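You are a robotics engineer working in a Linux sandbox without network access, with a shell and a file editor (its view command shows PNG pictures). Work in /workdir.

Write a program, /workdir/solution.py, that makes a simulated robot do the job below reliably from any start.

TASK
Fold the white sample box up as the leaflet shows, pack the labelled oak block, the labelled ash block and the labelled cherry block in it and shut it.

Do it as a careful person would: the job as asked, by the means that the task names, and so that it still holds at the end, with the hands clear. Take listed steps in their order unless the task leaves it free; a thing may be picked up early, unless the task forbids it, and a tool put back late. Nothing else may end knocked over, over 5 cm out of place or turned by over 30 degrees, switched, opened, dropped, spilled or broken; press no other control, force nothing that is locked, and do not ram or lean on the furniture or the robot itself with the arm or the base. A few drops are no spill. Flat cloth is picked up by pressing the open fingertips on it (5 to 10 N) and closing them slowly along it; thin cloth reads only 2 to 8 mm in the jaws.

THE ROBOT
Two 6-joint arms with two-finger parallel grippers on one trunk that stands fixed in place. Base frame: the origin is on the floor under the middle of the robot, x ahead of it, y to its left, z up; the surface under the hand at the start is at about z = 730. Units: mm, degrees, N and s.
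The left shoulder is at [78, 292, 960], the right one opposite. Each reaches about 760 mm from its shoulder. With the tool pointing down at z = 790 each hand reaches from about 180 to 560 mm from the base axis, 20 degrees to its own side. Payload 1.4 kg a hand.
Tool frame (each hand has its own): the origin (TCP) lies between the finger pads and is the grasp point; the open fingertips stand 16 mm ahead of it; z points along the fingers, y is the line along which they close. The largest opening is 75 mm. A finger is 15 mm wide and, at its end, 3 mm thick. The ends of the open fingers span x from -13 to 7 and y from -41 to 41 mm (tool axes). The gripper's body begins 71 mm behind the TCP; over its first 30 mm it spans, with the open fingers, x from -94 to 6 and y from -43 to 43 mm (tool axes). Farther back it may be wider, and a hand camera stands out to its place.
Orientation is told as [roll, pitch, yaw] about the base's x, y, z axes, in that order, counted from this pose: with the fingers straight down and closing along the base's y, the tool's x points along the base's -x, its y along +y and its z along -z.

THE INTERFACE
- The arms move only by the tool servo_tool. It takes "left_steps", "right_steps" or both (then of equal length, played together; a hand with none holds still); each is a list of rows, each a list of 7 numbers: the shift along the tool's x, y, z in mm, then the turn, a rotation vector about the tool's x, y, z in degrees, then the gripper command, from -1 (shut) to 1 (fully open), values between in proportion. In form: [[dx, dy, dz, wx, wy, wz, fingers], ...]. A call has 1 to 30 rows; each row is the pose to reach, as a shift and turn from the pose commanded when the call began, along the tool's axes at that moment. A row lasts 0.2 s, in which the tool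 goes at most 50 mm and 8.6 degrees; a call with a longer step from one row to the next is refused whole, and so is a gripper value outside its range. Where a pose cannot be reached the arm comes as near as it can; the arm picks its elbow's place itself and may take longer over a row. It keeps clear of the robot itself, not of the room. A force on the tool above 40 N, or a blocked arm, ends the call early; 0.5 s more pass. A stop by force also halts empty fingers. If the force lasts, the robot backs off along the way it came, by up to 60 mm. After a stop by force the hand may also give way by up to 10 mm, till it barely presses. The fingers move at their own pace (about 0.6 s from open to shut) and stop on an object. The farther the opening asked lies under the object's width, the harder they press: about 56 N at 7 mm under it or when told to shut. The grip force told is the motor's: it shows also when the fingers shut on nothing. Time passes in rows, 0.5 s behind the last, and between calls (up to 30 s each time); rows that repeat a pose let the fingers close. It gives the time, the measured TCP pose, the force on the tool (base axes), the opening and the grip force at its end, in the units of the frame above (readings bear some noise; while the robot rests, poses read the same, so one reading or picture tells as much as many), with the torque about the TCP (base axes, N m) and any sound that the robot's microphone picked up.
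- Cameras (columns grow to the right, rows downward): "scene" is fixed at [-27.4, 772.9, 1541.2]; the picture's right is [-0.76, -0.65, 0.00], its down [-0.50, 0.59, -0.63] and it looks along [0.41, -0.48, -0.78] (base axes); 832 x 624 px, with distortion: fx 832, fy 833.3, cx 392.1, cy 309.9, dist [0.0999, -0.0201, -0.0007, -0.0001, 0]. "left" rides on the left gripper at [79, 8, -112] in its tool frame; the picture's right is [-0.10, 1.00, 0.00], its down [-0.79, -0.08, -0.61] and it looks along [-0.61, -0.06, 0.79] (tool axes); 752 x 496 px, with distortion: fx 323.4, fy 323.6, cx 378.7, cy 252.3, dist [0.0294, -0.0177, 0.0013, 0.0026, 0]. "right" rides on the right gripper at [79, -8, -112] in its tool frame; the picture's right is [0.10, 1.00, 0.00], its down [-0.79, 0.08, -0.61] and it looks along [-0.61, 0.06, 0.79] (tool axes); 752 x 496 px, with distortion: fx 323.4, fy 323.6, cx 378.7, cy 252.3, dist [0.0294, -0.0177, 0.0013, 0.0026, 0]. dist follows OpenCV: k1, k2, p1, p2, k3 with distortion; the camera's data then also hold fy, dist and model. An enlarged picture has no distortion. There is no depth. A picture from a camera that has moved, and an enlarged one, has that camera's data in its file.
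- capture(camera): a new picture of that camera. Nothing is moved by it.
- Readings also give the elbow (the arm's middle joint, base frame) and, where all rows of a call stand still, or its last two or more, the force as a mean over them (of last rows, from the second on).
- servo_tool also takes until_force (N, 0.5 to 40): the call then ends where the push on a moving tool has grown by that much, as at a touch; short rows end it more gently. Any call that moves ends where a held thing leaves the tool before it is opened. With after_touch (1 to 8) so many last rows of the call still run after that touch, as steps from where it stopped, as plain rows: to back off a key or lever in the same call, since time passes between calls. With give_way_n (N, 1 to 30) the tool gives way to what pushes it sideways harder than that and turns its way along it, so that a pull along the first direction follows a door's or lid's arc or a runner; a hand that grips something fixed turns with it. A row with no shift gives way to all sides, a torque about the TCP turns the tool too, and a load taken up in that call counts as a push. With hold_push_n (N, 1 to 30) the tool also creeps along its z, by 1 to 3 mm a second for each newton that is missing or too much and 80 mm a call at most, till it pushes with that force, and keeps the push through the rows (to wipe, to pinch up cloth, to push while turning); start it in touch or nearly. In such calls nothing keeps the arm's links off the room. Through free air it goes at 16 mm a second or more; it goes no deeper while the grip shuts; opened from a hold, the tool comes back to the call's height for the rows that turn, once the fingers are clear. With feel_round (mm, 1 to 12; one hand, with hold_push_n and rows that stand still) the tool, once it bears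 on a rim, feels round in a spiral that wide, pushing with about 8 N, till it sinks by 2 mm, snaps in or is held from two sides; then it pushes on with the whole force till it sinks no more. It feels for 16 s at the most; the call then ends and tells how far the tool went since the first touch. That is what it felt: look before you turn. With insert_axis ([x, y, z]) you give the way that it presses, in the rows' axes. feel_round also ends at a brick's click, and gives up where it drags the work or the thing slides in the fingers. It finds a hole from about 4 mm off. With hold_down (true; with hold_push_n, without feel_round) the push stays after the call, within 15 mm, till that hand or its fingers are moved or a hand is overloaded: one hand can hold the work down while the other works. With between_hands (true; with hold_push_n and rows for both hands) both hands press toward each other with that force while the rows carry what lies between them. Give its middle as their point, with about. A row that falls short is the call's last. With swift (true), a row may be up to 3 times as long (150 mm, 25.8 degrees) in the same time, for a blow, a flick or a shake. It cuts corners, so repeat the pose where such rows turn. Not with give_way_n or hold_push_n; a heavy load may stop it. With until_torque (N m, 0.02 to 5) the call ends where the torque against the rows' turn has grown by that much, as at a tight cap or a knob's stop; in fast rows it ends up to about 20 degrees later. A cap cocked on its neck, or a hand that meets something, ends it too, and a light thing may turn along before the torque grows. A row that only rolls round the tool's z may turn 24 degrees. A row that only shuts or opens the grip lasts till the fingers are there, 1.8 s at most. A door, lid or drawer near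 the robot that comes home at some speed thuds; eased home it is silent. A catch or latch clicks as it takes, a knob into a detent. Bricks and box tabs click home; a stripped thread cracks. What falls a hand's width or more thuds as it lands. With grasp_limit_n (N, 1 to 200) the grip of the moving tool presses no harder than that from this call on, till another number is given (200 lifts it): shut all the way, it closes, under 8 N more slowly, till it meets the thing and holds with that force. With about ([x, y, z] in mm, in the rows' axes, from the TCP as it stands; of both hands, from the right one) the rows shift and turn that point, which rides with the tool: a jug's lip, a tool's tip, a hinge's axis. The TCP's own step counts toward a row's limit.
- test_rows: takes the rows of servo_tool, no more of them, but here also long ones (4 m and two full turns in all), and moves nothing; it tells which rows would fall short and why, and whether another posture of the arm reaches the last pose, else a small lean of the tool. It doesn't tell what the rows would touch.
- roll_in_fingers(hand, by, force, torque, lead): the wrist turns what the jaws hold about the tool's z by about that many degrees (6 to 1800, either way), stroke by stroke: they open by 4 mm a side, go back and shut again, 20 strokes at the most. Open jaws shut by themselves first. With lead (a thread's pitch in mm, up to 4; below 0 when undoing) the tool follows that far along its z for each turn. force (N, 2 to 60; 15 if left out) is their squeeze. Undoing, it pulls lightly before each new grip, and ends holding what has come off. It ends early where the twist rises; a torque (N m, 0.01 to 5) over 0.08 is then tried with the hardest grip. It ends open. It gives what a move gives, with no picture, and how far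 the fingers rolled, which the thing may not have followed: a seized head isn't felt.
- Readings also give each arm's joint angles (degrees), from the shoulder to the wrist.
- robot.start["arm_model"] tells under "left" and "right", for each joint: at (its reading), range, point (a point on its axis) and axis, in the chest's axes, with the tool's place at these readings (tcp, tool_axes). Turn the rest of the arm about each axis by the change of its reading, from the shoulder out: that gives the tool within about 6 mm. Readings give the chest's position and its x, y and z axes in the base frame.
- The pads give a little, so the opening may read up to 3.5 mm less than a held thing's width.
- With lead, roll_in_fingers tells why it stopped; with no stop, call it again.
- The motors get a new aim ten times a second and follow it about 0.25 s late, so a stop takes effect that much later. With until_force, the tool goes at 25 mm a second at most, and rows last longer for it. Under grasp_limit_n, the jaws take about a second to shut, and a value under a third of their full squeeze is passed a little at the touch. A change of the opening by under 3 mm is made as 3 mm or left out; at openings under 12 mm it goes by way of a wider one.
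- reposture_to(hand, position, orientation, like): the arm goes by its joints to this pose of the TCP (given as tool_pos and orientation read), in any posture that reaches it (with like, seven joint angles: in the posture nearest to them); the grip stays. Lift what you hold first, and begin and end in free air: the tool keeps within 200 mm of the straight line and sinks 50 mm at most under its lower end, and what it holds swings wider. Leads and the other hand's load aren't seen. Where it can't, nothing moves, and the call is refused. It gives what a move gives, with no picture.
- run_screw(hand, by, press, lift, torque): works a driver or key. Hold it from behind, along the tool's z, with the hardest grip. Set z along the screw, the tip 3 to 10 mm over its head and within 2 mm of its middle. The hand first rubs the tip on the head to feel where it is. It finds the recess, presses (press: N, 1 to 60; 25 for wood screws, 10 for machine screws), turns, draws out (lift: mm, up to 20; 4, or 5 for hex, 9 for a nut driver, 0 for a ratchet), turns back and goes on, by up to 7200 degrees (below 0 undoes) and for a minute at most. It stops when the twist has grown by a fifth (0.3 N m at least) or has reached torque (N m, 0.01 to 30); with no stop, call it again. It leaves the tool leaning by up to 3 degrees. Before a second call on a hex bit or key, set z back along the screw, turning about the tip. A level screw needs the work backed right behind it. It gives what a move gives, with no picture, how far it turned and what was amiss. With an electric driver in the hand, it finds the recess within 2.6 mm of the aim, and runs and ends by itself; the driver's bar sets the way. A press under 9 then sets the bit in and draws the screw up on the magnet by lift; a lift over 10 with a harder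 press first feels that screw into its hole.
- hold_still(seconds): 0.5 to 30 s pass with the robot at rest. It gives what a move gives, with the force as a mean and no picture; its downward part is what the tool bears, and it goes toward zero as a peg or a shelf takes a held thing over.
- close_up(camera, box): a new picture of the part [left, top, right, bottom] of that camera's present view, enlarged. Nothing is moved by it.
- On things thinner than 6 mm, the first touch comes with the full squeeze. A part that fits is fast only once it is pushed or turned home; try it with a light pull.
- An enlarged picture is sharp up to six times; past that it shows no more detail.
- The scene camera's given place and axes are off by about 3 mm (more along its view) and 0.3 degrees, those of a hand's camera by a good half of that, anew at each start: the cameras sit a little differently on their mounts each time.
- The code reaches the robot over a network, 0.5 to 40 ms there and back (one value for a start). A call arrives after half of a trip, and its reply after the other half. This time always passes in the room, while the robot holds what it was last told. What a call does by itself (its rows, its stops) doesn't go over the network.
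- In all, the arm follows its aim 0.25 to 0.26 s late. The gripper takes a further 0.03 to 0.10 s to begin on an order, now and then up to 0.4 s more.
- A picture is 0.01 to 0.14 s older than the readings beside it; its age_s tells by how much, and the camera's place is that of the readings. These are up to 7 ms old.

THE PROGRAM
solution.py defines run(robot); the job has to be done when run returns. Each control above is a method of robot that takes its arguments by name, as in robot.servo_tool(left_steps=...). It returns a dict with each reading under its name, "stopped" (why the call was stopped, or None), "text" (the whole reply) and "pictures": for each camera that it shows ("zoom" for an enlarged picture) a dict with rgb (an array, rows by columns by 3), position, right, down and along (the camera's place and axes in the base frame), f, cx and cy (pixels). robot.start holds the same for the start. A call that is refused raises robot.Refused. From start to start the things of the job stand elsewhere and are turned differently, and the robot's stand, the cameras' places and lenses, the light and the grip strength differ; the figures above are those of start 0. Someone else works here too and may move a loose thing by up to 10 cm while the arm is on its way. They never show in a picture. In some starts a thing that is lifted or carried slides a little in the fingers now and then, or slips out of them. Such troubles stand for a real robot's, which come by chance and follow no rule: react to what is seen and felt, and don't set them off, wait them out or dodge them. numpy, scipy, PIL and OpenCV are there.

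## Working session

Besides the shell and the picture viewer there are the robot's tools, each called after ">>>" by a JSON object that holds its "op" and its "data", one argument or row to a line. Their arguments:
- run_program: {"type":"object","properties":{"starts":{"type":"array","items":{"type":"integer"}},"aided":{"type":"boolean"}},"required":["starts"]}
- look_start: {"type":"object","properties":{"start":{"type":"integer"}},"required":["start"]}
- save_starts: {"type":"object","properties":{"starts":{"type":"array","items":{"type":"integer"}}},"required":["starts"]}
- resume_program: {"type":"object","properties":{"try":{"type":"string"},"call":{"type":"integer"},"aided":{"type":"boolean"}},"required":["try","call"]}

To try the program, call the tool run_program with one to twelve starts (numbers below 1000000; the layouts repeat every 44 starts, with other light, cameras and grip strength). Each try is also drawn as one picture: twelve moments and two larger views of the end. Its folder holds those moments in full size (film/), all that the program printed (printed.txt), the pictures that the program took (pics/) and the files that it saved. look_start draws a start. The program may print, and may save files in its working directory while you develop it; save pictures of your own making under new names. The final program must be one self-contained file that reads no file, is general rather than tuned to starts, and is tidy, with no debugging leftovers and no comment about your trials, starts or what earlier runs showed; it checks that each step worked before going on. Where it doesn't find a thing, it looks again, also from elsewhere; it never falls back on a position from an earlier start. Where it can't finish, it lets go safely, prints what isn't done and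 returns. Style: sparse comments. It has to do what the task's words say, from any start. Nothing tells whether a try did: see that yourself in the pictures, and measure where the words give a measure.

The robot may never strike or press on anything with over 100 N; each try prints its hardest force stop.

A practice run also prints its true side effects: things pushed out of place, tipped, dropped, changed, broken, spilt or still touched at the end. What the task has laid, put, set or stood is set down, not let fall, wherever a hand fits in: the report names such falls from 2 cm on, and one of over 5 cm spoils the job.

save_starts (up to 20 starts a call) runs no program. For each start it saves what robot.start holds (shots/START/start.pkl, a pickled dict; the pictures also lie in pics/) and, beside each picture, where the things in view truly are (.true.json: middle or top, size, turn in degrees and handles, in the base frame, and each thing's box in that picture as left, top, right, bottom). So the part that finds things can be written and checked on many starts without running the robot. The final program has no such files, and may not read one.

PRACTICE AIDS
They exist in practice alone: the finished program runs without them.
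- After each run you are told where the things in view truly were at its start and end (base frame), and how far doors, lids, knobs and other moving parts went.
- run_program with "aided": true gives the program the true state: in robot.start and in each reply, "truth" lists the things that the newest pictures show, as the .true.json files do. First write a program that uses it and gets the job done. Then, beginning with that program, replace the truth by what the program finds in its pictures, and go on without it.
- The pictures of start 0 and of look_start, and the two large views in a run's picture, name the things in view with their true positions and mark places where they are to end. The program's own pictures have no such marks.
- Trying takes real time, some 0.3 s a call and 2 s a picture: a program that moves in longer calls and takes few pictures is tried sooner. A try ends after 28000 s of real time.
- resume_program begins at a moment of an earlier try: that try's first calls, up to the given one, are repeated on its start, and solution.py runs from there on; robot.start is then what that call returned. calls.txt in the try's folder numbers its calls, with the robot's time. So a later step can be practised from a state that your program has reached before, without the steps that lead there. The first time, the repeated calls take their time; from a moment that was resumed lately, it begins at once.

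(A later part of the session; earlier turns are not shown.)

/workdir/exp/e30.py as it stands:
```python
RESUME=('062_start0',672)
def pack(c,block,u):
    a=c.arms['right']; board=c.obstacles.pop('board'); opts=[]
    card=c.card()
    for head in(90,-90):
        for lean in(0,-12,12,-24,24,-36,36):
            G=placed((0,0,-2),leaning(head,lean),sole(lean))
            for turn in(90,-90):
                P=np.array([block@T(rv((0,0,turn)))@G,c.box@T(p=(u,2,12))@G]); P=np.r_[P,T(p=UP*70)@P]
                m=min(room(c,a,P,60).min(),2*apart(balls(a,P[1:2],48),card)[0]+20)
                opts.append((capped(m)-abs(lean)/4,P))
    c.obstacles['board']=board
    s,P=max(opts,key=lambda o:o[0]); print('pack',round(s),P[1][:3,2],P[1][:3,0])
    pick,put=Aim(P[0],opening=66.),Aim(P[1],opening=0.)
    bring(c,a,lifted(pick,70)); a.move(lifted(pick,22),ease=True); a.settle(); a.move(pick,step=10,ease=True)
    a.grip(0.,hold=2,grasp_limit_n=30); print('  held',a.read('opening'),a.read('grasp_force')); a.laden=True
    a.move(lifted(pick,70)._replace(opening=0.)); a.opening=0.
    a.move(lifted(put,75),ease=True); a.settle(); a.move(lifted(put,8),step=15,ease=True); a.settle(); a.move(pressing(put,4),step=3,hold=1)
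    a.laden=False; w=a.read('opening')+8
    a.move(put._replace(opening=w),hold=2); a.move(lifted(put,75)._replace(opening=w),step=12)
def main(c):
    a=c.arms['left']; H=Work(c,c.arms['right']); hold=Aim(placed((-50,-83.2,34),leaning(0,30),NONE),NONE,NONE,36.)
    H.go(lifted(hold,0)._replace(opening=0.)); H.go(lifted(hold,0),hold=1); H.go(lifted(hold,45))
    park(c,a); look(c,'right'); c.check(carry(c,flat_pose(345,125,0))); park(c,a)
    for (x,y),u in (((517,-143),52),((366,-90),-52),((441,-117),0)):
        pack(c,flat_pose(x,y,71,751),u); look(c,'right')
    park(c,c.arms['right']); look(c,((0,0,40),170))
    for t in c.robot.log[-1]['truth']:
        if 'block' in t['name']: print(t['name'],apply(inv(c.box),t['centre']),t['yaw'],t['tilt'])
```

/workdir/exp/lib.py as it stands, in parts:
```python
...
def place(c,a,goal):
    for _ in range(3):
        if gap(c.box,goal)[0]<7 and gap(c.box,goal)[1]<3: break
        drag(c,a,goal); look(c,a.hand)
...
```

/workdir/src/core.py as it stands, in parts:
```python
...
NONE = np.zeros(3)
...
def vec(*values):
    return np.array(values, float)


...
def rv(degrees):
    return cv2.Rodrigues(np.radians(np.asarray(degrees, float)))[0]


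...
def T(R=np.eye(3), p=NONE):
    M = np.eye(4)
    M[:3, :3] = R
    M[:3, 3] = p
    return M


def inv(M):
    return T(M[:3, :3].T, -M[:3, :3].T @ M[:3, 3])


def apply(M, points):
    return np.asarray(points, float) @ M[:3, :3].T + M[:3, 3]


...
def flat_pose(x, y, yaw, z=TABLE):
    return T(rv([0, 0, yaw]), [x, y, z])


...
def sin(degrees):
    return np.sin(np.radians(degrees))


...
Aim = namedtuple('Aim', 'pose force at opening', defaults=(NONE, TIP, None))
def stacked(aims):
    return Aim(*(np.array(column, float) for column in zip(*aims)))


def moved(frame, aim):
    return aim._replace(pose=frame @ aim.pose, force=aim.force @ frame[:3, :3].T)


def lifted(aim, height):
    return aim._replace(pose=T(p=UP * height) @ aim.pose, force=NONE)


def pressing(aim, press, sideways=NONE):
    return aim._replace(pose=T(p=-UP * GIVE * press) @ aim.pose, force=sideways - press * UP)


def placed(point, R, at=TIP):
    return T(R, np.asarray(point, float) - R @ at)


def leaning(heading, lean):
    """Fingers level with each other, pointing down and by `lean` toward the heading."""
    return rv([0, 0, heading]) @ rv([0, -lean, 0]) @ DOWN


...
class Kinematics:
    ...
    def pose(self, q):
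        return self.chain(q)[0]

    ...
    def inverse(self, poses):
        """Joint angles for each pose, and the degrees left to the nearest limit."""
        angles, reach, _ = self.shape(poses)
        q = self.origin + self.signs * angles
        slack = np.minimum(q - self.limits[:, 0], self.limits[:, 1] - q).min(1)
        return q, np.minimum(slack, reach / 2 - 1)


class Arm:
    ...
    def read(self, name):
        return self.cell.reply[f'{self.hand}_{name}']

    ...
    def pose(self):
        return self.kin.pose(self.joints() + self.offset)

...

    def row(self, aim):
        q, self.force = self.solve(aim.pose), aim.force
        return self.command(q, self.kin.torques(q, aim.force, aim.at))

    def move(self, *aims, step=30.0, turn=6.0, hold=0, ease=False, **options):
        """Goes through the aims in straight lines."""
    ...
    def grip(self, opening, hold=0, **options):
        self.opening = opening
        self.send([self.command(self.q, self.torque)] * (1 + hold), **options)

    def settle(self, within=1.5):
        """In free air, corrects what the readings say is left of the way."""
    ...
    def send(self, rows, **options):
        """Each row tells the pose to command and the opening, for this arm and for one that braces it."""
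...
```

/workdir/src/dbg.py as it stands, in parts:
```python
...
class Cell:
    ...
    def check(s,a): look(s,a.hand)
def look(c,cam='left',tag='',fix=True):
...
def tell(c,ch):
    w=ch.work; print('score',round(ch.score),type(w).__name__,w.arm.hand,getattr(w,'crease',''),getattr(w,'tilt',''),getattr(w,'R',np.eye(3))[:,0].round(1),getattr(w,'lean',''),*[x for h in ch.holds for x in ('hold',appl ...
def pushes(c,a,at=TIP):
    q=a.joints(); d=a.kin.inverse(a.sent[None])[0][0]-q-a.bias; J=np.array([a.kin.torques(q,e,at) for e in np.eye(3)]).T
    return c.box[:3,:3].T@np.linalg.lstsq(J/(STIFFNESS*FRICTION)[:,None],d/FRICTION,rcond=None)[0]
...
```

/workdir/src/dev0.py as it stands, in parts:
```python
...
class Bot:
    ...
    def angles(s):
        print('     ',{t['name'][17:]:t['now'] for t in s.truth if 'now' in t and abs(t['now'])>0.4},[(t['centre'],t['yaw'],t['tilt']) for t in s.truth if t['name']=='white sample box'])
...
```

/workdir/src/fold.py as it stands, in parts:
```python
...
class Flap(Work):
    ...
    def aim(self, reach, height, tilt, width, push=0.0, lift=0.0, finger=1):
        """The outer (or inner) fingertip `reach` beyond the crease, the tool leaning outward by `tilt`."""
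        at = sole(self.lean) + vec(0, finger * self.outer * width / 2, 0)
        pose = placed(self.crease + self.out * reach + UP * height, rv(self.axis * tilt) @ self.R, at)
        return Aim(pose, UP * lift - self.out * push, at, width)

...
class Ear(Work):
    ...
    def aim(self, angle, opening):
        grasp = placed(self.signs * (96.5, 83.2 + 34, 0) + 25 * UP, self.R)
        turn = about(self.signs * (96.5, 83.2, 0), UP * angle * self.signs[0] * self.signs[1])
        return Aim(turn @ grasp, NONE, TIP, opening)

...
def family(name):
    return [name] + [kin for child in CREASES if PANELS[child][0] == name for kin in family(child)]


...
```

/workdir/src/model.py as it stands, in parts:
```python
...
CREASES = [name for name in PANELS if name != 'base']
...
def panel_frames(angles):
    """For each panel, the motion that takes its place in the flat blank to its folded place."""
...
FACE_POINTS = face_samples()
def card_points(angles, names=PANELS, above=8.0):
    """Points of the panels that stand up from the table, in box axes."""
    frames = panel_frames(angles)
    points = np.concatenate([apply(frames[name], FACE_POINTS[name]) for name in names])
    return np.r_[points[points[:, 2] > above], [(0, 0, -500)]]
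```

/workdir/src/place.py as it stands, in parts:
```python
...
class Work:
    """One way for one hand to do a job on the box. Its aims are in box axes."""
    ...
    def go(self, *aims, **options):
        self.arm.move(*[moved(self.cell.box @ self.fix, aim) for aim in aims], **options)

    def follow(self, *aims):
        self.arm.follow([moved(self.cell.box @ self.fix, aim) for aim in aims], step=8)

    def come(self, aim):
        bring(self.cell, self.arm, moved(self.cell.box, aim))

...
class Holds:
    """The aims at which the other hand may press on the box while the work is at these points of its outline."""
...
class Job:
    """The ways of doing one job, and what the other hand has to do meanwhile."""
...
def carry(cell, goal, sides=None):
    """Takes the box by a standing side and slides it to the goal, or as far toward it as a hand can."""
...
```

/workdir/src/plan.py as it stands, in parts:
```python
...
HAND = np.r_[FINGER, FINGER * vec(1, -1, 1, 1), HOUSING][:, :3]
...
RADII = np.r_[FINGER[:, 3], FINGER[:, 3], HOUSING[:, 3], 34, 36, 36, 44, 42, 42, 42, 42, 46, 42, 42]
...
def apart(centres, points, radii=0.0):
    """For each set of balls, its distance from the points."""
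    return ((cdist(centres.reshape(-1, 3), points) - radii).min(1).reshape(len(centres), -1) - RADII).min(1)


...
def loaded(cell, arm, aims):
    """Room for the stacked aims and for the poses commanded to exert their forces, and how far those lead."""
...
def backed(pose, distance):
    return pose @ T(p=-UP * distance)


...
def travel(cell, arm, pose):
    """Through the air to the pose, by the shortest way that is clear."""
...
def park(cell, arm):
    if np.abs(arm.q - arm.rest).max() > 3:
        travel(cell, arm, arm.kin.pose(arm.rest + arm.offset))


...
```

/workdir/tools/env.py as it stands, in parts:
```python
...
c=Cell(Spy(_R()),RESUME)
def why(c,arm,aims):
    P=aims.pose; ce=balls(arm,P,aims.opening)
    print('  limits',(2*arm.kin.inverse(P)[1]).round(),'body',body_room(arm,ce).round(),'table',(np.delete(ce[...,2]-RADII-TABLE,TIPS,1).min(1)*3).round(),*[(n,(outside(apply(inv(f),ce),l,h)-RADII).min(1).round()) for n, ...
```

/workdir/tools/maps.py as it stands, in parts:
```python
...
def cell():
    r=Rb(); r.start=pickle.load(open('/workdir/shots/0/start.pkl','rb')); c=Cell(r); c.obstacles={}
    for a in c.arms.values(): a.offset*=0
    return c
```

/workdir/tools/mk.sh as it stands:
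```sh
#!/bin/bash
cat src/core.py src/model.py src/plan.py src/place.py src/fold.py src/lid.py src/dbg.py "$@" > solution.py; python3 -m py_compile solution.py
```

>>> {"op": "resume_program", "data": {
  "try": "067_start0",
  "call": 570,
  "aided": true
}}

```text
start 0: the program ran to its end; ended at 1339 s after 118 calls; force stops 1, the hardest at 40 N; side effects: none; picture: runs/068_start0/film.png
truly, at the start (base frame, mm): white sample box middle [336.0, 246.0, 731.0], turned -7.0 degrees; labelled oak block middle [517.0, -143.0, 751.0], turned 71.0 degrees; white sample box inside top [336.0, 248.0, 733.0], turned -7.0 degrees; labelled ash block middle [441.0, -117.0, 751.0], turned 71.0 degrees; labelled cherry block middle [366.0, -90.0, 751.0], turned 71.0 degrees; order board middle [441.0, -117.0, 736.0], turned 71.0 degrees; white sample box inner wall middle [317.0, 82.0, 731.0], turned to 0.0 degrees (shut 90.0, open 0.0); white sample box front wall middle [324.0, 136.0, 731.0], turned to -0.0 degrees (shut 90.0, open 0.0); white sample box wall top middle [320.0, 109.0, 731.0], turned to -0.0 degrees (shut 90.0, open 0.0); white sample box left front ear middle [204.0, 148.0, 731.0], turned to -0.0 degrees (shut 90.0, open 0.0); white sample box left side middle [216.0, 260.0, 731.0], turned to 0.0 degrees (shut 90.0, open 0.0); white sample box right front ear middle [443.0, 121.0, 731.0], turned to -0.0 degrees (shut 90.0, open 0.0); white sample box right side middle [456.0, 232.0, 731.0], turned to 0.0 degrees (shut 90.0, open 0.0); white sample box back wall middle [349.0, 356.0, 731.0], turned to -0.0 degrees (shut 90.0, open 0.0); white sample box left back ear middle [229.0, 369.0, 731.0], turned to 0.0 degrees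 (shut 90.0, open 0.0); white sample box right back ear middle [469.0, 342.0, 731.0], turned to 0.0 degrees (shut 90.0, open 0.0)
truly, at the end (base frame, mm): white sample box middle [364.0, 155.0, 731.0], turned 5.0 degrees; white sample box inside top [364.0, 156.0, 733.0], turned 5.0 degrees; white sample box wall top middle [372.0, 72.0, 780.0], turned to 80.4 degrees (shut 90.0, open 0.0); white sample box inner wall middle [372.0, 75.0, 757.0], turned to 98.6 degrees (shut 90.0, open 0.0); white sample box front wall middle [373.0, 68.0, 756.0], turned to 89.5 degrees (shut 90.0, open 0.0); white sample box lid flap middle [336.0, 448.0, 751.0], turned to 99.4 degrees (shut 90.0, open 0.0); white sample box left side middle [268.0, 145.0, 756.0], turned to 88.7 degrees (shut 90.0, open 0.0); white sample box right front ear middle [439.0, 78.0, 755.0], turned to 89.6 degrees (shut 90.0, open 0.0); white sample box lid middle [344.0, 370.0, 732.0], turned to -0.0 degrees (shut 90.0, open 0.0); white sample box right side middle [460.0, 164.0, 756.0], turned to 91.5 degrees (shut 90.0, open 0.0); white sample box left back ear middle [286.0, 236.0, 756.0], turned to 79.7 degrees (shut 90.0, open 0.0); white sample box left lid wing middle [242.0, 363.0, 747.0], turned to 59.3 degrees (shut 90.0, open 0.0); white sample box right back ear middle [425.0, 246.0, 755.0], turned to 86.5 degrees (shut 90.0, open 0.0); white sample box back wall middle [354.0, 265.0, 732.0], turned to 0.0 degrees (shut 90.0, open 0.0); white sample box right lid wing middle [444.0, 383.0, 748.0], turned to 62.0 degrees (shut 90.0, open 0.0); order board middle [441.0, -117.0, 736.0], turned 71.0 degrees
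truly, parts that move: white sample box inner wall turns from 90 (shut) to 0 (open) degrees: 0 at the start, 0 to 98.6 on the way, 98.6 at the end; white sample box front wall turns from 90 (shut) to 0 (open) degrees: -0 at the start, -0 to 89.5 on the way, 89.5 at the end; white sample box wall top turns from 90 (shut) to 0 (open) degrees: -0 at the start, -0 to 80.4 on the way, 80.4 at the end; white sample box left front ear turns from 90 (shut) to 0 (open) degrees: -0 at the start, -0 to -0 on the way, -0 at the end; white sample box left side turns from 90 (shut) to 0 (open) degrees: 0 at the start, 0 to 88.7 on the way, 88.7 at the end; white sample box right front ear turns from 90 (shut) to 0 (open) degrees: -0 at the start, -0 to 89.6 on the way, 89.6 at the end; white sample box right side turns from 90 (shut) to 0 (open) degrees: 0 at the start, 0 to 91.6 on the way, 91.5 at the end; white sample box back wall turns from 90 (shut) to 0 (open) degrees: -0 at the start, -0.1 to -0 on the way, 0 at the end
571  -be=80 -wing=60 -side=89 +be=87 +wing=24 +side=92 (377, 174, 732, 1, 0)
score 27 Curl left [ 92.2 230.    0. ] 0 [-0.  1.  0.] 0
   touch -1.2
   shut 64.6 4.7
   68 t20 w53 a 61.7 w 48.7 5.1 in [-28.4  -1.5] [376.0, 173.0]
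582  +wing=32 (375, 173, 731, 1, 0)
score 27 Curl left [ 92.2 230.    0. ] 0 [-0. -1.  0.] 0
   touch -1.4
   shut 61.4 5.2
   79 t20 w46 a 76.0 w 42.0 3.5 in [-29.4  -0.5] [375.0, 172.0]
  !! 591 stopped in row 4 (left hand): the force on the tool passed its limit at 40 N (the readings are from after the stop); the commanded pose is now the measured one {}
the left arm was stopped
594  +wing=38 (369, 170, 732, 5, 0)
score 28 Curl left [ 92.2 230.    0. ] 0 [-0. -1.  0.] 0
   touch -1.8
   shut 62.2 5.9
   98 t20 w37 a 117.7 w 28.9 4.9 in [-35.6  -0.1] [369.0, 170.0]
  !! 605 stopped in row 12 (left hand): the held thing left the tool; the commanded pose is now the measured one {}
   closing a 103.8 w 3.5 4.3 in [-13.4   2.5] [362.0, 168.0]
   shut a 106.1 w 2.3 33.5 in [-13.1   2.6] [362.0, 168.0]
611  +wing=62 (362, 168, 732, 6, 0)
score 28 Curl left [  0.  297.2   0. ] 0 [-1.  0.  0.] 0
   touch 0.2
   shut 69.5 5.5
   24 t10 w68 a 20.5 w 66.6 8.6 in [-27.3  -0.2] [362.0, 170.0]
623  lid flap=6 (362, 170, 732, 6, 0)
score 28 Curl left [  0.  297.2   0. ] 0 [-1.  0.  0.] 0
   touch -0.0
   shut 68.4 4.1
   49 t21 w62 a 13.6 w 0.0 21.0 in [-17.8   0.8] [363.0, 171.0]
634  lid flap=14 (363, 165, 732, 6, 0)
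score 28 Curl left [  0.  297.2   0. ] 0 [-1.  0.  0.] 0
   touch 0.1
   shut 71.5 4.0
   61 t21 w61 a 50.9 w 54.8 7.1 in [-25.3  -0.1] [364.0, 163.0]
645  lid flap=25 (364, 163, 731, 6, 0)
score 28 Curl left [  0.  297.2   0. ] 0 [-1.  0.  0.] 0
   touch 0.0
   shut 67.2 7.7
   72 t20 w53 a 68.4 w 51.4 5.8 in [-27.2  -0.1] [364.0, 164.0]
656  lid flap=36 (364, 162, 732, 6, 0)
score 28 Curl left [  0.  297.2   0. ] 0 [-1.  0.  0.] 0
   touch -0.2
   shut 67.8 5.1
   99 t20 w40 a 127.5 w 30.5 4.1 in [-35.2  -0.4] [364.0, 165.0]
   closing a 107.0 w 3.5 1.3 in [-8.2  1.8] [365.0, 155.0]
   shut a 108.5 w 2.3 34.1 in [-7.8  2.1] [365.0, 155.0]
671  lid flap=76 (364, 155, 732, 5, 0)
score 25 Hook left [-25.  297.2   0. ] 22 [-1.  0.  0.] 0 hold [-25. -45.   3.] [ 0.   0.3 -1. ] -18.0
683  inner=99 lid flap=172 +fe=90 (364, 155, 731, 5, 0)
   over [-26.9   3.8] [ -0.6  -1.3 -14.1]
685   
688  lid flap=99
```

```bash
cd /workdir
cat > src/lid.py <<'E'

# ---------------------------------------------------------------- the lid

def lid_angles(slope):
    back = min(90.0, max(0.6 * slope, slope - 13))
    return {'back': back, 'lid': slope - back}


def lid_frame(slope):
    """From axes on the lid's outer face (u, away from its hinge, inward) to box axes."""
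    return panel_frames(lid_angles(slope))['lid'] @ T(p=(0, 134.7, 0))


class Lift(Work):
    """Takes the lid up by a wing, which turns between the pads, till it stays ajar."""

    def __init__(self, cell, arm, side, splay):
        super().__init__(cell, arm)
        self.side, self.splay, self.cost = side, splay, (20 - splay) / 5

    def grasped(self, slope, opening=0.0):
        lid = lid_frame(slope)
        wing = lid @ T(rv((0, self.side * self.splay, 0)), (self.side * 92.2, 95, 1.5))
        R = wing[:3, :3] @ rv((-0.75 * slope - 6, 0, 0)) @ leaning(-90, 0)
        return Aim(placed(apply(wing, (0, 0, 30)), R, NONE), NONE, NONE, opening)

    def outline(self):
        start = self.grasped(0, 50)
        return [start._replace(pose=backed(start.pose, 45)), start, self.grasped(45), self.grasped(90)]

    def run(self):
        self.go(self.grasped(0, 50), step=12, ease=True)
        self.arm.grip(0.0, hold=1, grasp_limit_n=14)
        print('   wing', self.arm.read('opening'))  #D
        self.go(*map(self.grasped, np.linspace(0, 90, 19)[1:]), hold=12)
        look(self.cell, 'scene', fix=False)  #D
        loose = self.grasped(45, 40)
        self.go(*map(self.grasped, (78, 66, 55, 45)), loose, loose, loose._replace(pose=backed(loose.pose, 60)))


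class Push(Work):
    """The inner fingertip pushes the lid over from behind; the outer pad is there to fold a wing in."""
    WIDTH, TILT = 74.0, 22.0

    def __init__(self, cell, arm, side, lean):
        super().__init__(cell, arm)
        self.side, self.lean, self.cost = side, lean, 0.0

    def behind(self, slope, off=34.0, squeeze=0.0, push=1.3, gap=0.0):
        lid = lid_frame(slope)
        along, inward = lid[:3, 1], lid[:3, 2]
        lean = np.interp(slope, (40, 110), (-24, self.lean))
        R = rv(along * self.side * np.interp(slope, (70, 120), (0, -self.TILT))) @ rv((lean, 0, 0)) @ leaning(90, 0)
        at = vec(7, -self.side * np.sign(R[0, 1]) * self.WIDTH / 2, 16)
        corner = apply(lid, (self.side * (14 + off), 163.5, 0))
        depth = np.interp(slope, (70, 120), (22, 52))
        tip = corner + depth * (R[:, 2] if slope < 90 + lean else -along) + vec(0, gap, 0)
        return Aim(placed(tip, R, at), push * inward - vec(self.side * squeeze, 0, 0), at, self.WIDTH)

    def outline(self):
        start = self.behind(22, gap=22, push=0)
        return [lifted(start, 45), start, *map(self.behind, (60, 95, 124)), self.behind(180, push=8)]


class Tuck(Work):
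    """Shut jaws lay their straight side on the other wing and fold it in."""

    def __init__(self, cell, arm, side, lean):
        super().__init__(cell, arm)
        self.side, self.lean, self.cost = side, lean, 0.0

    def beside(self, slope, off=0.0, squeeze=0.0):
        lid = lid_frame(slope)
        R = rv(lid[:3, 1] * self.side * -16) @ rv((self.lean, 0, 0)) @ leaning(90 - 90 * self.side, 0)
        at = vec(7, 0, 16)
        return Aim(placed(apply(lid, (self.side * (85.5 + off), 98, 31)), R, at), vec(-self.side * squeeze, 0, 0), at, 0.0)


def together(cell, works, steps):
    """Both hands go through their aims in step."""
    rows = [{arm: order for work, aim in zip(works, step) for arm, order in work.row(aim).items()} for step in steps]
    works[0].arm.send(rows)
E
python3 - <<'E'
s=open('/workdir/src/place.py').read()
s=s.replace("""    def follow(self, *aims):""","""    def row(self, aim):
        self.arm.opening = aim.opening
        return self.arm.row(moved(self.cell.box @ self.fix, aim))

    def follow(self, *aims):""")
open('/workdir/src/place.py','w').write(s)
E
cat tools/env.py; cat > /tmp/t.py <<'E'
exec(open('tools/env.py').read())
c.angles.update({n:90. for n in CREASES}); c.angles.update({'back':0,'lid':0,'wing+':60,'wing-':60,'tuck':99})
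Lf,Rt=c.arms['left'],c.arms['right']
for side in(1,-1):
    p=Push(c,Lf,side,-10); a=p.behind(130,0); I=inv(lid_frame(130))
    print(side,'inner',apply(I@a.pose,a.at),'outer',apply(I@a.pose,a.at*(1,-1,1)),'x',a.pose[:3,0].round(2),'z',a.pose[:3,2].round(2))
    t=Tuck(c,Rt,side,0); a=t.beside(130); print('  tuck',apply(I@a.pose,[a.at,a.at-(0,0,48)]).round(0).tolist(),a.pose[:3,0].round(2))
    l=Lift(c,Lf,side,20); print('  lift',[(l.grasped(s).pose[:3,2].round(2),l.grasped(s).pose[:3,0].round(2)) for s in(0,90)],l.grasped(0).pose[:3,3])
for place in((345,125,0),(375,150,0),(400,150,0),(400,200,0),(345,200,0),(375,150,20),(375,150,-20),(430,150,0)):
  box=flat_pose(*place); out=[]
  for side in(1,-1):
    best=(-99,)
    for l1 in(-35,-24,-12,0):
        p=Push(c,Lf,side,l1); A=moved(box,stacked([p.behind(s,0,8,0) for s in(124,152)]+p.outline())); m1,led1,_=loaded(c,Lf,A)
        for l2 in(-10,0,12,24,36):
            t=Tuck(c,Rt,-side,l2); B=moved(box,stacked([t.beside(s,0,8) for s in(124,152)]+[t.beside(124,45)])); m2,led2,_=loaded(c,Rt,B)
            m3=min(apart(led1[i:i+1],led2[i],RADII)[0] for i in(0,1))
            best=max(best,(round(min(m1.min(),m2.min(),m3)),l1,l2,round(m1.min()),round(m2.min()),round(m3)))
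    out.append(best)
  print(place,out)
E
tools/mk.sh; python3 /tmp/t.py
```

```text
# exec this to get the built solution's names and a Cell `c` at its RESUME moment, without a simulator
import sys,pickle,numpy as np,time
exec(open('/workdir/solution.py').read())
class _R:
    Refused=RuntimeError
    start=pickle.load(open('/workdir/shots/0/start.pkl','rb'))
c=Cell(Spy(_R()),RESUME)
def why(c,arm,aims):
    P=aims.pose; ce=balls(arm,P,aims.opening)
    print('  limits',(2*arm.kin.inverse(P)[1]).round(),'body',body_room(arm,ce).round(),'table',(np.delete(ce[...,2]-RADII-TABLE,TIPS,1).min(1)*3).round(),*[(n,(outside(apply(inv(f),ce),l,h)-RADII).min(1).round()) for n,(f,l,h) in c.obstacles.items()],'loaded',loaded(c,arm,aims)[0].round())
1 inner [ 14.  111.5  -0. ] outer [ 82.6 111.5  27.7] x [-0.2 -0.9  0.2] z [-0.3 -0.1 -0.9]
  tuck [[86.0, 98.0, 31.0], [94.0, 135.0, 1.0]] [-1.   0.2  0.2]
  lift [(array([-0.3, -0.1, -0.9]), array([-0. ,  1. , -0.1])), (array([-0.1,  0.3, -1. ]), array([-0.3,  0.9,  0.3]))] [102.5 229.7  29.7]
-1 inner [-14.  111.5  -0. ] outer [-82.6 111.5  27.7] x [ 0.2 -0.9  0.2] z [ 0.3 -0.1 -0.9]
  tuck [[-86.0, 98.0, 31.0], [-94.0, 135.0, 1.0]] [1.  0.2 0.2]
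  lift [(array([ 0.3, -0.1, -0.9]), array([ 0. ,  1. , -0.1])), (array([ 0.1,  0.3, -1. ]), array([0.3, 0.9, 0.3]))] [-102.5  229.7   29.7]
(345, 125, 0) [(-29, 0, 0, 4, -29, 23), (-18, -35, 36, -18, -5, 29)]
(375, 150, 0) [(-15, 0, -10, -15, -15, -7), (-43, -12, 36, -26, -43, 20)]
(400, 150, 0) [(-27, -12, -10, -27, -20, -13), (-64, 0, 36, -50, -64, 11)]
(400, 200, 0) [(-48, 0, 24, -48, -46, -5), (-90, 0, 36, -4, -90, 16)]
(345, 200, 0) [(-29, 0, 0, 4, -29, -11), (-46, 0, 36, -34, -46, 14)]
(375, 150, 20) [(-99,), (-99,)]
(375, 150, -20) [(-73, 0, 36, -73, -17, -15), (8, -12, 36, 8, 36, 31)]
(430, 150, 0) [(-70, -12, 24, -70, -70, 5), (-90, 0, 36, -38, -90, 15)]
```

```bash
cd /workdir; cat > /tmp/t.py <<'E'
exec(open('tools/env.py').read())
np.set_printoptions(precision=0)
Lf,Rt=c.arms['left'],c.arms['right']; print(Lf.kin.limits.T)
for place in((375,150,0),(345,125,-10)):
  box=flat_pose(*place)
  for side in(1,-1):
    p=Push(c,Lf,side,-12); A=moved(box,stacked([p.behind(s,0,8,0) for s in(124,152)]+p.outline())); print(place,side); why(c,Lf,A); print(Lf.kin.inverse(A.pose)[0][[0,1,5,7]].tolist().__repr__().replace('.0','') if 0 else Lf.kin.inverse(A.pose)[0][[0,1,5,7]].round().astype(int).tolist())
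    t=Tuck(c,Rt,-side,24); B=moved(box,stacked([t.beside(s,0,8) for s in(124,152)]+[t.beside(124,45)])); why(c,Rt,B); print(Rt.kin.inverse(B.pose)[0].round().astype(int).tolist())
E
python3 /tmp/t.py
```

```text
[[-148.  -88.    2.  -88.    2. -118.]
 [ 173.  118.  175.   88.  178.  118.]]
(375, 150, 0) 1
  limits [19. 21. 15. 29. 30. 29.  4. 24.] body [146. 132. 114. 106. 150. 156. 130. 111.] table [418. 269. 312. 177. 498. 560. 418. 104.] ('leaflet', array([122.,  92., 110.,  82., 141., 145.,  96.,  38.])) ('board', array([216., 174., 456., 453., 386., 296., 226., 156.])) loaded [-3.  3. 15. 29. 30. 29.  4. 24.]
[[8, 43, 73, 78, 78, 79], [11, 52, 70, 78, 76, 91], [-3, 36, 75, 74, 76, 76], [11, 63, 60, 76, 74, 100]]
  limits [-21. -11. -10.] body [ 22. -10.  10.] table [380. 237. 380.] ('leaflet', array([277., 257., 317.])) ('board', array([178., 138., 198.])) loaded [-46. -26. -27.]
[[65, 31, 100, 25, 83, -128], [67, 32, 113, 8, 90, -123], [71, 27, 106, 23, 85, -123]]
(375, 150, 0) -1
  limits [-11.  -9.  52.  68.  50.  45. -17.   6.] body [55. 51. 68. 67. 73. 76. 31. 28.] table [418. 269. 312. 177. 498. 560. 418. 104.] ('leaflet', array([233., 207., 248., 230., 275., 282., 260., 211.])) ('board', array([199., 156., 466., 461., 379., 287., 211., 139.])) loaded [-23. -19.  52.  67.  50.  45. -26.  -1.]
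[[16, -11, 144, 29, 85, 124], [24, -3, 152, 7, 89, 122], [-5, -11, 133, 56, 76, 96], [27, 8, 162, -15, 89, 115]]
  limits [-49. -57. -85.] body [77. 65. 75.] table [380. 237. 380.] ('leaflet', array([79., 37., 43.])) ('board', array([185., 144., 196.])) loaded [-49. -57. -85.]
[[39, 78, 14, 74, 69, 57], [36, 84, 14, 76, 64, 49], [36, 79, 14, 75, 69, 54]]
(345, 125, -10) 1
  limits [20. 22.  3. 18. 24. 27.  6. 27.] body [148. 135. 103.  97. 147. 157. 133. 114.] table [418. 269. 312. 177. 498. 560. 418. 104.] ('leaflet', array([131., 107.,  85.,  59., 131., 144., 104.,  53.])) ('board', array([175., 128., 436., 433., 354., 261., 179., 114.])) loaded [-2.  6.  3. 18. 24. 27.  6. 27.]
[[14, 42, 75, 78, 79, 76], [18, 50, 73, 77, 77, 87], [4, 36, 75, 74, 76, 72], [18, 61, 64, 75, 75, 97]]
  limits [ 8. 19. 19.] body [ 12. -41.   1.] table [380. 237. 380.] ('leaflet', array([301., 287., 342.])) ('board', array([191., 161., 220.])) loaded [  8. -41.   1.]
[[71, 28, 105, 22, 89, -114], [74, 31, 115, 8, 97, -109], [77, 27, 107, 22, 92, -108]]
(345, 125, -10) -1
  limits [ 2.  3. 45. 61. 46. 60. -1. 19.] body [47. 33. 91. 91. 81. 68. 27.  8.] table [418. 269. 312. 177. 498. 560. 418. 104.] ('leaflet', array([251., 231., 219., 194., 264., 291., 278., 241.])) ('board', array([200., 149., 444., 440., 360., 273., 210., 132.])) loaded [  2.   3.  45.  61.  46.  60.  -1. -18.]
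[[19, -13, 145, 31, 83, 117], [27, -6, 155, 8, 87, 116], [-3, -11, 132, 58, 75, 88], [30, 6, 165, -16, 86, 108]]
  limits [ 20.  19. -12.] body [115. 102.  79.] table [380. 237. 380.] ('leaflet', array([112.,  78.,  79.])) ('board', array([145.,  94., 149.])) loaded [ 20.  19. -12.]
[[38, 61, 47, 56, 72, 66], [35, 67, 46, 56, 65, 58], [35, 78, 14, 73, 71, 62]]
```

```bash
cd /workdir; python3 - <<'E'
s=open('src/lid.py').read()
a=s.index('class Tuck(Work)'); b=s.index('def together')
s=s[:a]+'''class Poke(Work):
    """Shut jaws lay an edge across the other wing and fold it in."""

    def __init__(self, cell, arm, side, lean, roll):
        super().__init__(cell, arm)
        self.side, self.lean, self.roll, self.cost = side, lean, roll, abs(roll) / 15 + abs(lean) / 10

    def beside(self, slope, off=0.0, squeeze=0.0):
        lid, askew = lid_frame(slope), abs(sin(self.roll))
        R = (rv(lid[:3, 1] * self.side * (16 + 6 * askew) * -1) @ rv((self.lean * (slope / 150) ** 2, 0, 0))
             @ leaning(90 - 90 * self.side + self.roll, 0))
        at = vec(7, 0, 16)
        tip = apply(lid, (self.side * (85.5 + 2 * askew + off), 98 - self.lean / 3, 31))
        return Aim(placed(tip, R, at), vec(-self.side * squeeze, 0, 0), at, 0.0)

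    def outline(self):
        return [self.beside(124, 0, 8), self.beside(150, 0, 8), self.beside(124, 38), self.beside(150, 25)]


'''+s[b:]
s=s.replace("return [lifted(start, 45), start, *map(self.behind, (60, 95, 124)), self.behind(180, push=8)]",
"""return [self.behind(124, 0, 8, 0), self.behind(150, 0, 8, 0), lifted(start, 45), start,
                *map(self.behind, (60, 95, 124)), self.behind(180, push=5)]""")
open('src/lid.py','w').write(s)
E
cat > /tmp/t.py <<'E'
exec(open('tools/env.py').read())
c.obstacles.pop('leaflet'); c.obstacles.pop('board')
Lf,Rt=c.arms['left'],c.arms['right']
P=[Push(c,Lf,s,l) for s in(1,-1) for l in(-36,-24,-12,0,10)]
K=[Poke(c,Rt,s,l,r) for s in(1,-1) for l in(0,15,30,45,58) for r in(-90,-60,-30,0,30,60,90)]
lidpts=[apply(lid_frame(s)@T(p=(0,-134.7,0)),FACE_POINTS['lid']) for s in(124,150)]
def clear(k):
    o=stacked(k.outline()[:2]); own=(HAND+0)[np.setdiff1d(np.arange(len(HAND)),[0,1,2,10,11,12])]; rad=RADII[:len(HAND)][np.setdiff1d(np.arange(len(HAND)),[0,1,2,10,11,12])]
    return min((cdist(apply(p,own),q).min(1)-rad).min() for p,q in zip(o.pose,lidpts))
print([(k.lean,k.roll,round(clear(k))) for k in K if k.side==1])
K=[k for k in K if clear(k)>-5]
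SP=stacked([a for w in P for a in w.outline()]); SK=stacked([a for w in K for a in w.outline()])
def rate(box):
    m1,l1,_=loaded(c,Lf,moved(box,SP)); m2,l2,_=loaded(c,Rt,moved(box,SK))
    m1=m1.reshape(len(P),-1).min(1); m2=m2.reshape(len(K),-1).min(1); l1=np.split(l1,len(P)); l2=np.split(l2,len(K)); best=(-30,0)
    for i,p in enumerate(P):
        for j,k in enumerate(K):
            if k.side==p.side or min(m1[i],m2[j])<=best[0]: continue
            m=min(m1[i],m2[j],*[apart(l1[i][n:n+1],l2[j][n],RADII)[0] for n in(0,1)])
            if m>best[0]: best=(round(m),p.side,p.lean,k.lean,k.roll)
    return best
for yaw in(-30,-15,0,15):
    print('yaw',yaw)
    for y in(60,120,180,240):
        print(y,' '.join('%3d%s'%(r[0],' +-'[r[1]]) for r in[rate(flat_pose(x,y,yaw)) for x in range(310,470,20)]))
print(rate(flat_pose(345,125,0)),rate(flat_pose(350,125,-12)))
E
tools/mk.sh; time python3 /tmp/t.py
```

```text
[(0, -90, -7), (0, -60, -3), (0, -30, 0), (0, 0, 1), (0, 30, 3), (0, 60, 2), (0, 90, -1), (15, -90, -9), (15, -60, -7), (15, -30, -3), (15, 0, 0), (15, 30, -2), (15, 60, -5), (15, 90, -8), (30, -90, -6), (30, -60, -4), (30, -30, 0), (30, 0, 2), (30, 30, -3), (30, 60, -9), (30, 90, -9), (45, -90, -3), (45, -60, 10), (45, -30, 9), (45, 0, -1), (45, 30, -9), (45, 60, -10), (45, 90, -11), (58, -90, 12), (58, -60, 24), (58, -30, 13), (58, 0, -2), (58, 30, -12), (58, 60, -13), (58, 90, -14)]
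yaw -30
60  11-  23-  16-   6- -18- -30  -30  -30 
120  11-   7-  -8- -30  -30  -30  -30  -30 
180 -13- -30  -30  -30  -30  -30  -30  -30 
240 -30  -30  -30  -30  -30  -30  -30  -30 
yaw -15
60 -16-   4-   9-  13-  15-  17-  19-  21-
120 -17-   3-  23-  32-  27-  18-  13-   3-
180 -17-   3-  19-  13-   6-  -9- -30  -30 
240 -14-  -1- -18- -30  -30  -30  -30  -30 
yaw 0
60 -24+ -16+ -11+  -4+  -6+ -30  -30  -30 
120 -23+ -16+ -11+  -8+  -8- -17- -14- -28-
180 -25- -21-  -6- -15- -30  -30  -30  -30 
240 -25- -21- -30  -30  -30  -30  -30  -30 
yaw 15
60 -25+ -21+ -17+ -14+ -11+  -8+  -6+  -9+
120  -3+   6+   8+   9+   9+  10+  10+  -4+
180 -11+  -6+  -2+   3+   7+   9+  -5+ -30 
240 -23+ -15+ -11+  -7+  -3+  -9+ -30  -30 
(-12, 1, 0, 0, -90) (15, -1, -36, 58, 0)
real	0m1.506s
user	0m1.683s
sys	0m0.028s
```

```bash
cd /workdir; python3 - <<'E'
s=open('src/lid.py').read()
a=s.index('class Poke(Work)'); b=s.index('def together')
s=s[:a]+'''class Poke(Work):
    """Lays the straight sides of both fingers on the other wing, one at its crease, and folds it in."""
    WIDTH = 22.0

    def __init__(self, cell, arm, side, lean):
        super().__init__(cell, arm)
        self.side, self.lean, self.cost = side, lean, abs(lean) / 10

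    def beside(self, slope, off=0.0, squeeze=0.0):
        lid = lid_frame(slope)
        R = rv(lid[:3, 1] * self.side * -16) @ rv((self.lean * (slope / 150) ** 2, 0, 0)) @ leaning(90 - 90 * self.side, 0)
        at = vec(7, np.sign(R[:, 1] @ lid[:3, 2]) * self.WIDTH / 2, 16)
        tip = apply(lid, (self.side * (85.5 + off), 98, 29))
        return Aim(placed(tip, R, at), vec(-self.side * squeeze, 0, 0), at, self.WIDTH)

    def outline(self):
        return [self.beside(124, 0, 8), self.beside(150, 0, 8), self.beside(124, 38), self.beside(150, 25)]


'''+s[b:]
open('src/lid.py','w').write(s)
s=open('/tmp/t.py').read()
s=s.replace("K=[Poke(c,Rt,s,l,r) for s in(1,-1) for l in(0,15,30,45,58) for r in(-90,-60,-30,0,30,60,90)]","K=[Poke(c,Rt,s,l) for s in(1,-1) for l in(-10,0,15,30,45,58,70)]").replace("k.roll,round","round").replace(",k.roll)",")").replace("(-30,-15,0,15)","(-25,-15,-8,8,18)").replace("(60,120,180,240)","(80,130,180)")
open('/tmp/t.py','w').write(s)
E
tools/mk.sh; time python3 /tmp/t.py
```

```text
[(-10, 3), (0, 1), (15, 0), (30, 0), (45, 1), (58, 1), (70, 9)]
yaw -25
80   4-  21-  24-  17-   8- -10- -30  -30 
130   4-  17-  10-   0- -28- -30  -30  -30 
180   4-  -2- -25- -30  -30  -30  -30  -30 
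yaw -15
80 -16-   4-  21-  23-  25-  26-  26-  17-
130 -17-   3-  23-  29-  24-  17-   9-  -4-
180 -17-   3-  19-  13-   6-  -9- -30  -30 
yaw -8
80 -25- -14-  -7-  -2-   1-   3-   5- -11-
130 -25- -15-   5-  25-  24-   6- -12- -30-
180 -24- -13-   7-  16-   0- -17- -30  -30 
yaw 8
80 -30  -30  -30  -30  -30  -30  -30  -30 
130 -30  -30  -30  -30  -30  -30  -30  -30 
180 -30  -25- -30  -30  -30  -30  -30  -30 
yaw 18
80 -30  -30  -30  -30  -30  -30  -30  -30 
130 -30  -30  -30  -30  -30  -30  -30  -30 
180 -30  -30  -30  -30  -30  -30  -30  -30 
(-17, -1, -36, 58) (15, -1, -36, 70)
real	0m1.091s
user	0m1.268s
sys	0m0.028s
```

```bash
cd /workdir; cat >> src/lid.py <<'E'


def front_grasps():
    return [Aim(placed((u, -83.2, 42), leaning(heading, lean), NONE), NONE, NONE, 28.0)
            for u in (-55, 0, 55) for heading in (0, 180) for lean in (-45, -30, -15, 0, 15, 30, 45)]


def take_front(cell, arm, hold):
    holder = Work(cell, arm)
    holder.come(lifted(hold, 45))
    holder.go(lifted(hold, 25), lifted(hold, 0), step=15, ease=True)
    arm.grip(0.0, grasp_limit_n=40)
    holder.go(pressing(hold, 5)._replace(opening=0.0))
    return holder


def leave_front(holder, hold):
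    holder.go(lifted(hold, 0)._replace(opening=0.0))
    holder.go(lifted(hold, 0), hold=1)
    holder.go(lifted(hold, 32), moved(T(p=vec(0, -90, 0)), lifted(hold, 40)))
E
python3 - <<'E'
s=open('/workdir/exp/e30.py').read()
pack=s[s.index('def pack'):s.index('def main')]
open('/workdir/exp/e34.py','w').write("RESUME=('068_start0',688)\n"+pack+'''def main(c):
    a=c.arms['left']; c.check(carry(c,flat_pose(358,122,-15))); park(c,a)
    for (x,y),u in (((517,-143),52),((366,-90),-52),((441,-117),0)):
        pack(c,flat_pose(x,y,71,751),u)
    look(c,'right')
    moving=family('back'); sweep=[lid_angles(s) for s in(45,90)]
    job=Job(c,[Lift(c,a,sd,sp) for sd in(1,-1) for sp in(0,10,20)],moving,sweep,Holds(front_grasps(),5.,slice(None),card_points({**c.angles,**lid_angles(90)},moving)))
    ch=job.rate(c.box); tell(c,ch); w=ch.work; hold=ch.holds[0]; print(w.side,w.splay)
    w.come(w.outline()[0]); H=take_front(c,c.arms['right'],hold); w.run(); leave_front(H,hold); look(c,'scene')
''')
E
tools/mk.sh exp/e34.py; timeout 250 python3 tools/fake.py 2>&1 | tail -12
```

```text
  held 0.0 0.0
pack 21 [ 0.1  0.4 -0.9] [-0.2 -0.9 -0.4]
  held 0.0 0.0
pack 22 [ 0.1  0.4 -0.9] [-0.2 -0.9 -0.4]
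  held 0.0 0.0
729   
score 16 Lift left   [1. 0. 0.]  hold [ 55.  -83.2  42. ] [ 0.7 -0.  -0.7] -5.0
1 10
   wing 0.0
738   
743   
calls 51 time 108 cpu 0.8
```

>>> {"op": "resume_program", "data": {
  "try": "068_start0",
  "call": 688,
  "aided": true
}}

```text
start 0: the program ran to its end; ended at 1476 s after 69 calls; force stops 1, the hardest at 40 N; side effects: none; picture: runs/069_start0/film.png
truly, at the start (base frame, mm): white sample box middle [336.0, 246.0, 731.0], turned -7.0 degrees; labelled oak block middle [517.0, -143.0, 751.0], turned 71.0 degrees; white sample box inside top [336.0, 248.0, 733.0], turned -7.0 degrees; labelled ash block middle [441.0, -117.0, 751.0], turned 71.0 degrees; labelled cherry block middle [366.0, -90.0, 751.0], turned 71.0 degrees; order board middle [441.0, -117.0, 736.0], turned 71.0 degrees; white sample box inner wall middle [317.0, 82.0, 731.0], turned to 0.0 degrees (shut 90.0, open 0.0); white sample box front wall middle [324.0, 136.0, 731.0], turned to -0.0 degrees (shut 90.0, open 0.0); white sample box wall top middle [320.0, 109.0, 731.0], turned to -0.0 degrees (shut 90.0, open 0.0); white sample box left front ear middle [204.0, 148.0, 731.0], turned to -0.0 degrees (shut 90.0, open 0.0); white sample box left side middle [216.0, 260.0, 731.0], turned to 0.0 degrees (shut 90.0, open 0.0); white sample box right front ear middle [443.0, 121.0, 731.0], turned to -0.0 degrees (shut 90.0, open 0.0); white sample box right side middle [456.0, 232.0, 731.0], turned to 0.0 degrees (shut 90.0, open 0.0); white sample box back wall middle [349.0, 356.0, 731.0], turned to -0.0 degrees (shut 90.0, open 0.0); white sample box left back ear middle [229.0, 369.0, 731.0], turned to 0.0 degrees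 (shut 90.0, open 0.0); white sample box right back ear middle [469.0, 342.0, 731.0], turned to 0.0 degrees (shut 90.0, open 0.0)
truly, at the end (base frame, mm): white sample box middle [349.0, 125.0, 731.0], turned -16.0 degrees; labelled oak block middle [397.0, 109.0, 742.0], turned 74.0 degrees; white sample box inside top [350.0, 127.0, 733.0], turned -16.0 degrees; labelled ash block middle [347.0, 122.0, 742.0], turned 74.0 degrees; labelled cherry block middle [297.0, 134.0, 742.0], turned 75.0 degrees; white sample box wall top middle [327.0, 45.0, 780.0], turned to 79.7 degrees (shut 90.0, open 0.0); white sample box right lid wing middle [498.0, 280.0, 814.0], turned to 62.2 degrees (shut 90.0, open 0.0); white sample box front wall middle [326.0, 42.0, 756.0], turned to 89.5 degrees (shut 90.0, open 0.0); white sample box inner wall middle [328.0, 48.0, 757.0], turned to 99.3 degrees (shut 90.0, open 0.0); white sample box lid flap middle [417.0, 364.0, 861.0], turned to 99.4 degrees (shut 90.0, open 0.0); white sample box lid middle [403.0, 314.0, 799.0], turned to 11.3 degrees (shut 90.0, open 0.0); order board middle [441.0, -117.0, 736.0], turned 71.0 degrees; white sample box right back ear middle [439.0, 188.0, 755.0], turned to 87.5 degrees (shut 90.0, open 0.0); box leaflet middle [661.0, 278.0, 863.0], turned -94.0 degrees; white sample box right side middle [442.0, 99.0, 756.0], turned to 91.5 degrees (shut 90.0, open 0.0); white sample box back wall middle [379.0, 230.0, 742.0], turned to 24.6 degrees (shut 90.0, open 0.0)
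truly, parts that move: white sample box inner wall turns from 90 (shut) to 0 (open) degrees: 0 at the start, 0 to 100.6 on the way, 99.3 at the end; white sample box front wall turns from 90 (shut) to 0 (open) degrees: -0 at the start, -0 to 90.4 on the way, 89.5 at the end; white sample box wall top turns from 90 (shut) to 0 (open) degrees: -0 at the start, -0 to 80.5 on the way, 79.7 at the end; white sample box left front ear turns from 90 (shut) to 0 (open) degrees: -0 at the start, -0 to -0 on the way, -0 at the end; white sample box left side turns from 90 (shut) to 0 (open) degrees: 0 at the start, 0 to 88.8 on the way, 88.8 at the end; white sample box right front ear turns from 90 (shut) to 0 (open) degrees: -0 at the start, -0 to 89.6 on the way, 89.6 at the end; white sample box right side turns from 90 (shut) to 0 (open) degrees: 0 at the start, 0 to 91.6 on the way, 91.5 at the end; white sample box back wall turns from 90 (shut) to 0 (open) degrees: -0 at the start, -0.6 to 65.3 on the way, 24.6 at the end
   carry left 2.4 29.1
699  front=90 inner=99 -be=80 -side=89 +be=86 +wing=62 +side=92 wall top=80 (349, 128, 732, -15, 0)
pack 20 [ 0.1  0.4 -0.9] [-0.2 -0.9 -0.4]
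  held 41.0 27.0
pack 21 [ 0.1  0.4 -0.9] [-0.2 -0.9 -0.4]
  held 41.0 27.1
pack 22 [ 0.1  0.4 -0.9] [-0.2 -0.9 -0.4]
  held 41.0 26.0
743  -wing=59 (349, 128, 731, -15, 0)
score 16 Lift left   [1. 0. 0.]  hold [  0.  -83.2  42. ] [ 0.3 -0.  -1. ] -5.0
1 10
   wing 2.3
752  back=65 -be=88 lid=18 lid flap=99 +be=89 +wing=79 (350, 125, 734, -16, 2)
757  back=25 lid=11 +be=88 +wing=62 (349, 125, 731, -16, 0)
```

```bash
cd /workdir
cat > exp/e35.py <<'E'
RESUME=('069_start0',757)
def main(c):
    A,B=c.arms['left'],c.arms['right']; c.box=flat_pose(349,125,-16); c.angles.update(back=25,lid=11)
    moving=family('back')
    P=[Push(c,A,-1,l) for l in(-36,-24,-12,0)]; K=[Poke(c,B,1,l) for l in(30,45,58,70)]; best=(-99,)
    for p in P:
        m1,l1,_=loaded(c,A,moved(c.box,stacked(p.outline())))
        for k in K:
            m2,l2,_=loaded(c,B,moved(c.box,stacked(k.outline()))); m=min(m1.min(),m2.min(),*[apart(l1[n:n+1],l2[n],RADII)[0] for n in(0,1)])
            if m>best[0]: best=(m,p,k)
    m,p,k=best; print(round(m),p.lean,k.lean)
    job=Job(c,[p],moving,[],Holds(front_grasps(),5.,slice(2,7),card_points({**c.angles,**lid_angles(124)},moving)))
    ch=job.rate(c.box); tell(c,ch); hold=ch.holds[0]
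    def say(tag,s):
        look(c,((0,20,80),170),tag,fix=False); I=inv(c.box@lid_frame(s))
        print('     A',np.round(apply(I@A.pose(),p.behind(s).at)),pushes(c,A),'B',np.round(apply(I@B.pose(),k.beside(s).at)),pushes(c,B),c.heard)
    p.come(p.outline()[2]); H=take_front(c,B,hold)
    p.go(p.behind(22,gap=22,push=0),step=12)
    p.go(*[p.behind(x,push=min(1.3,x/40)) for x in np.linspace(24,124,22)],step=25); say('124',124)
    leave_front(H,hold); say('free',124)
    st=k.beside(124,45); B.opening=st.opening; c.angles.update(lid_angles(124)); travel(c,B,c.box@st.pose); B.settle(); k.go(k.beside(124,30),step=8); say('beside',124)
    together(c,(p,k),[(p.behind(124,max(0,34-5*i)-0,min(8,max(0,1.3*(i-2))),1.3),k.beside(124,max(0,30-4.4*i),min(8,max(0,1.3*(i-2))))) for i in range(1,13)]); say('squeezed',124)
    together(c,(p,k),[(p.behind(s,0,8),k.beside(s,0,8)) for s in np.linspace(126,138,8)]); say('138',138)
    together(c,(p,k),[(p.behind(s,0,8),k.beside(s,0,8)) for s in np.linspace(140,154,8)]); say('154',154)
    together(c,(p,k),[(p.behind(154,o,f),k.beside(154,o,f)) for o,f in((0,6),(2,4),(5,2),(10,0),(16,0),(22,0),(26,0))]); say('loose',154)
    k.go(moved(T(p=vec(0,-90,30)),k.beside(154,45)))
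    p.go(*[p.behind(s,26,0,4) for s in np.linspace(156,180,10)],step=15); p.go(p.behind(180,26,0,12),hold=10); say('pressed',180)
    e=p.behind(180,26,0,0); p.go(lifted(e,4),lifted(e,20),lifted(e,70),step=5); say('off',180)
    c.robot.hold_still(seconds=30); say('later',180)
E
tools/mk.sh exp/e35.py; timeout 250 python3 tools/fake.py 2>&1 | tail -22
```

```text
score 8 Push left   [1. 0. 0.] -36 hold [ 55.  -83.2  42. ] [ 0.  0. -1.] -5.0
767 124  
     A [-48. 111.   0.] [ 1.4 -3.2 -2. ] B [ 48.  81. 165.] [-0.2  0.4 -6.6] 
771 free  
     A [-48. 111.   0.] [ 1.4 -3.2 -2. ] B [ 48. 165. 217.] [0.2 0.2 1. ] 
774 beside  
     A [-48. 111.   0.] [ 1.4 -3.2 -2. ] B [115.  98.  29.] [ 0.1  1.1 -1.2] 
776 squeezed  
     A [-14. 111.   0.] [ 9.2 -2.8 -2.9] B [85. 98. 29.] [-7.9  1.  -1.1] 
778 138  
     A [-14. 111.   0.] [ 9.1 -3.  -3.5] B [85. 98. 29.] [-7.8 -1.   1.6] 
780 154  
     A [-14. 112.   0.] [ 8.2 -2.2 -2.2] B [85. 98. 29.] [-7.8 -0.7  1.1] 
782 loose  
     A [-40. 112.   0.] [-0.9  1.2  0.7] B [111.  98.  29.] [-0.1 -1.3  0.8] 
786 pressed  
     A [-40. 112.   0.] [ -1.8   1.8 -11. ] B [130. 190. -47.] [-0.2 -1.5  1. ] 
788 off  
     A [-40. 112. -70.] [-1.4  2.3  2.3] B [130. 190. -47.] [-0.2 -1.5  1. ] 
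790 later  
     A [-40. 112. -70.] [-1.4  2.3  2.3] B [130. 190. -47.] [-0.2 -1.5  1. ] 
calls 22 time 54 cpu 0.6
```

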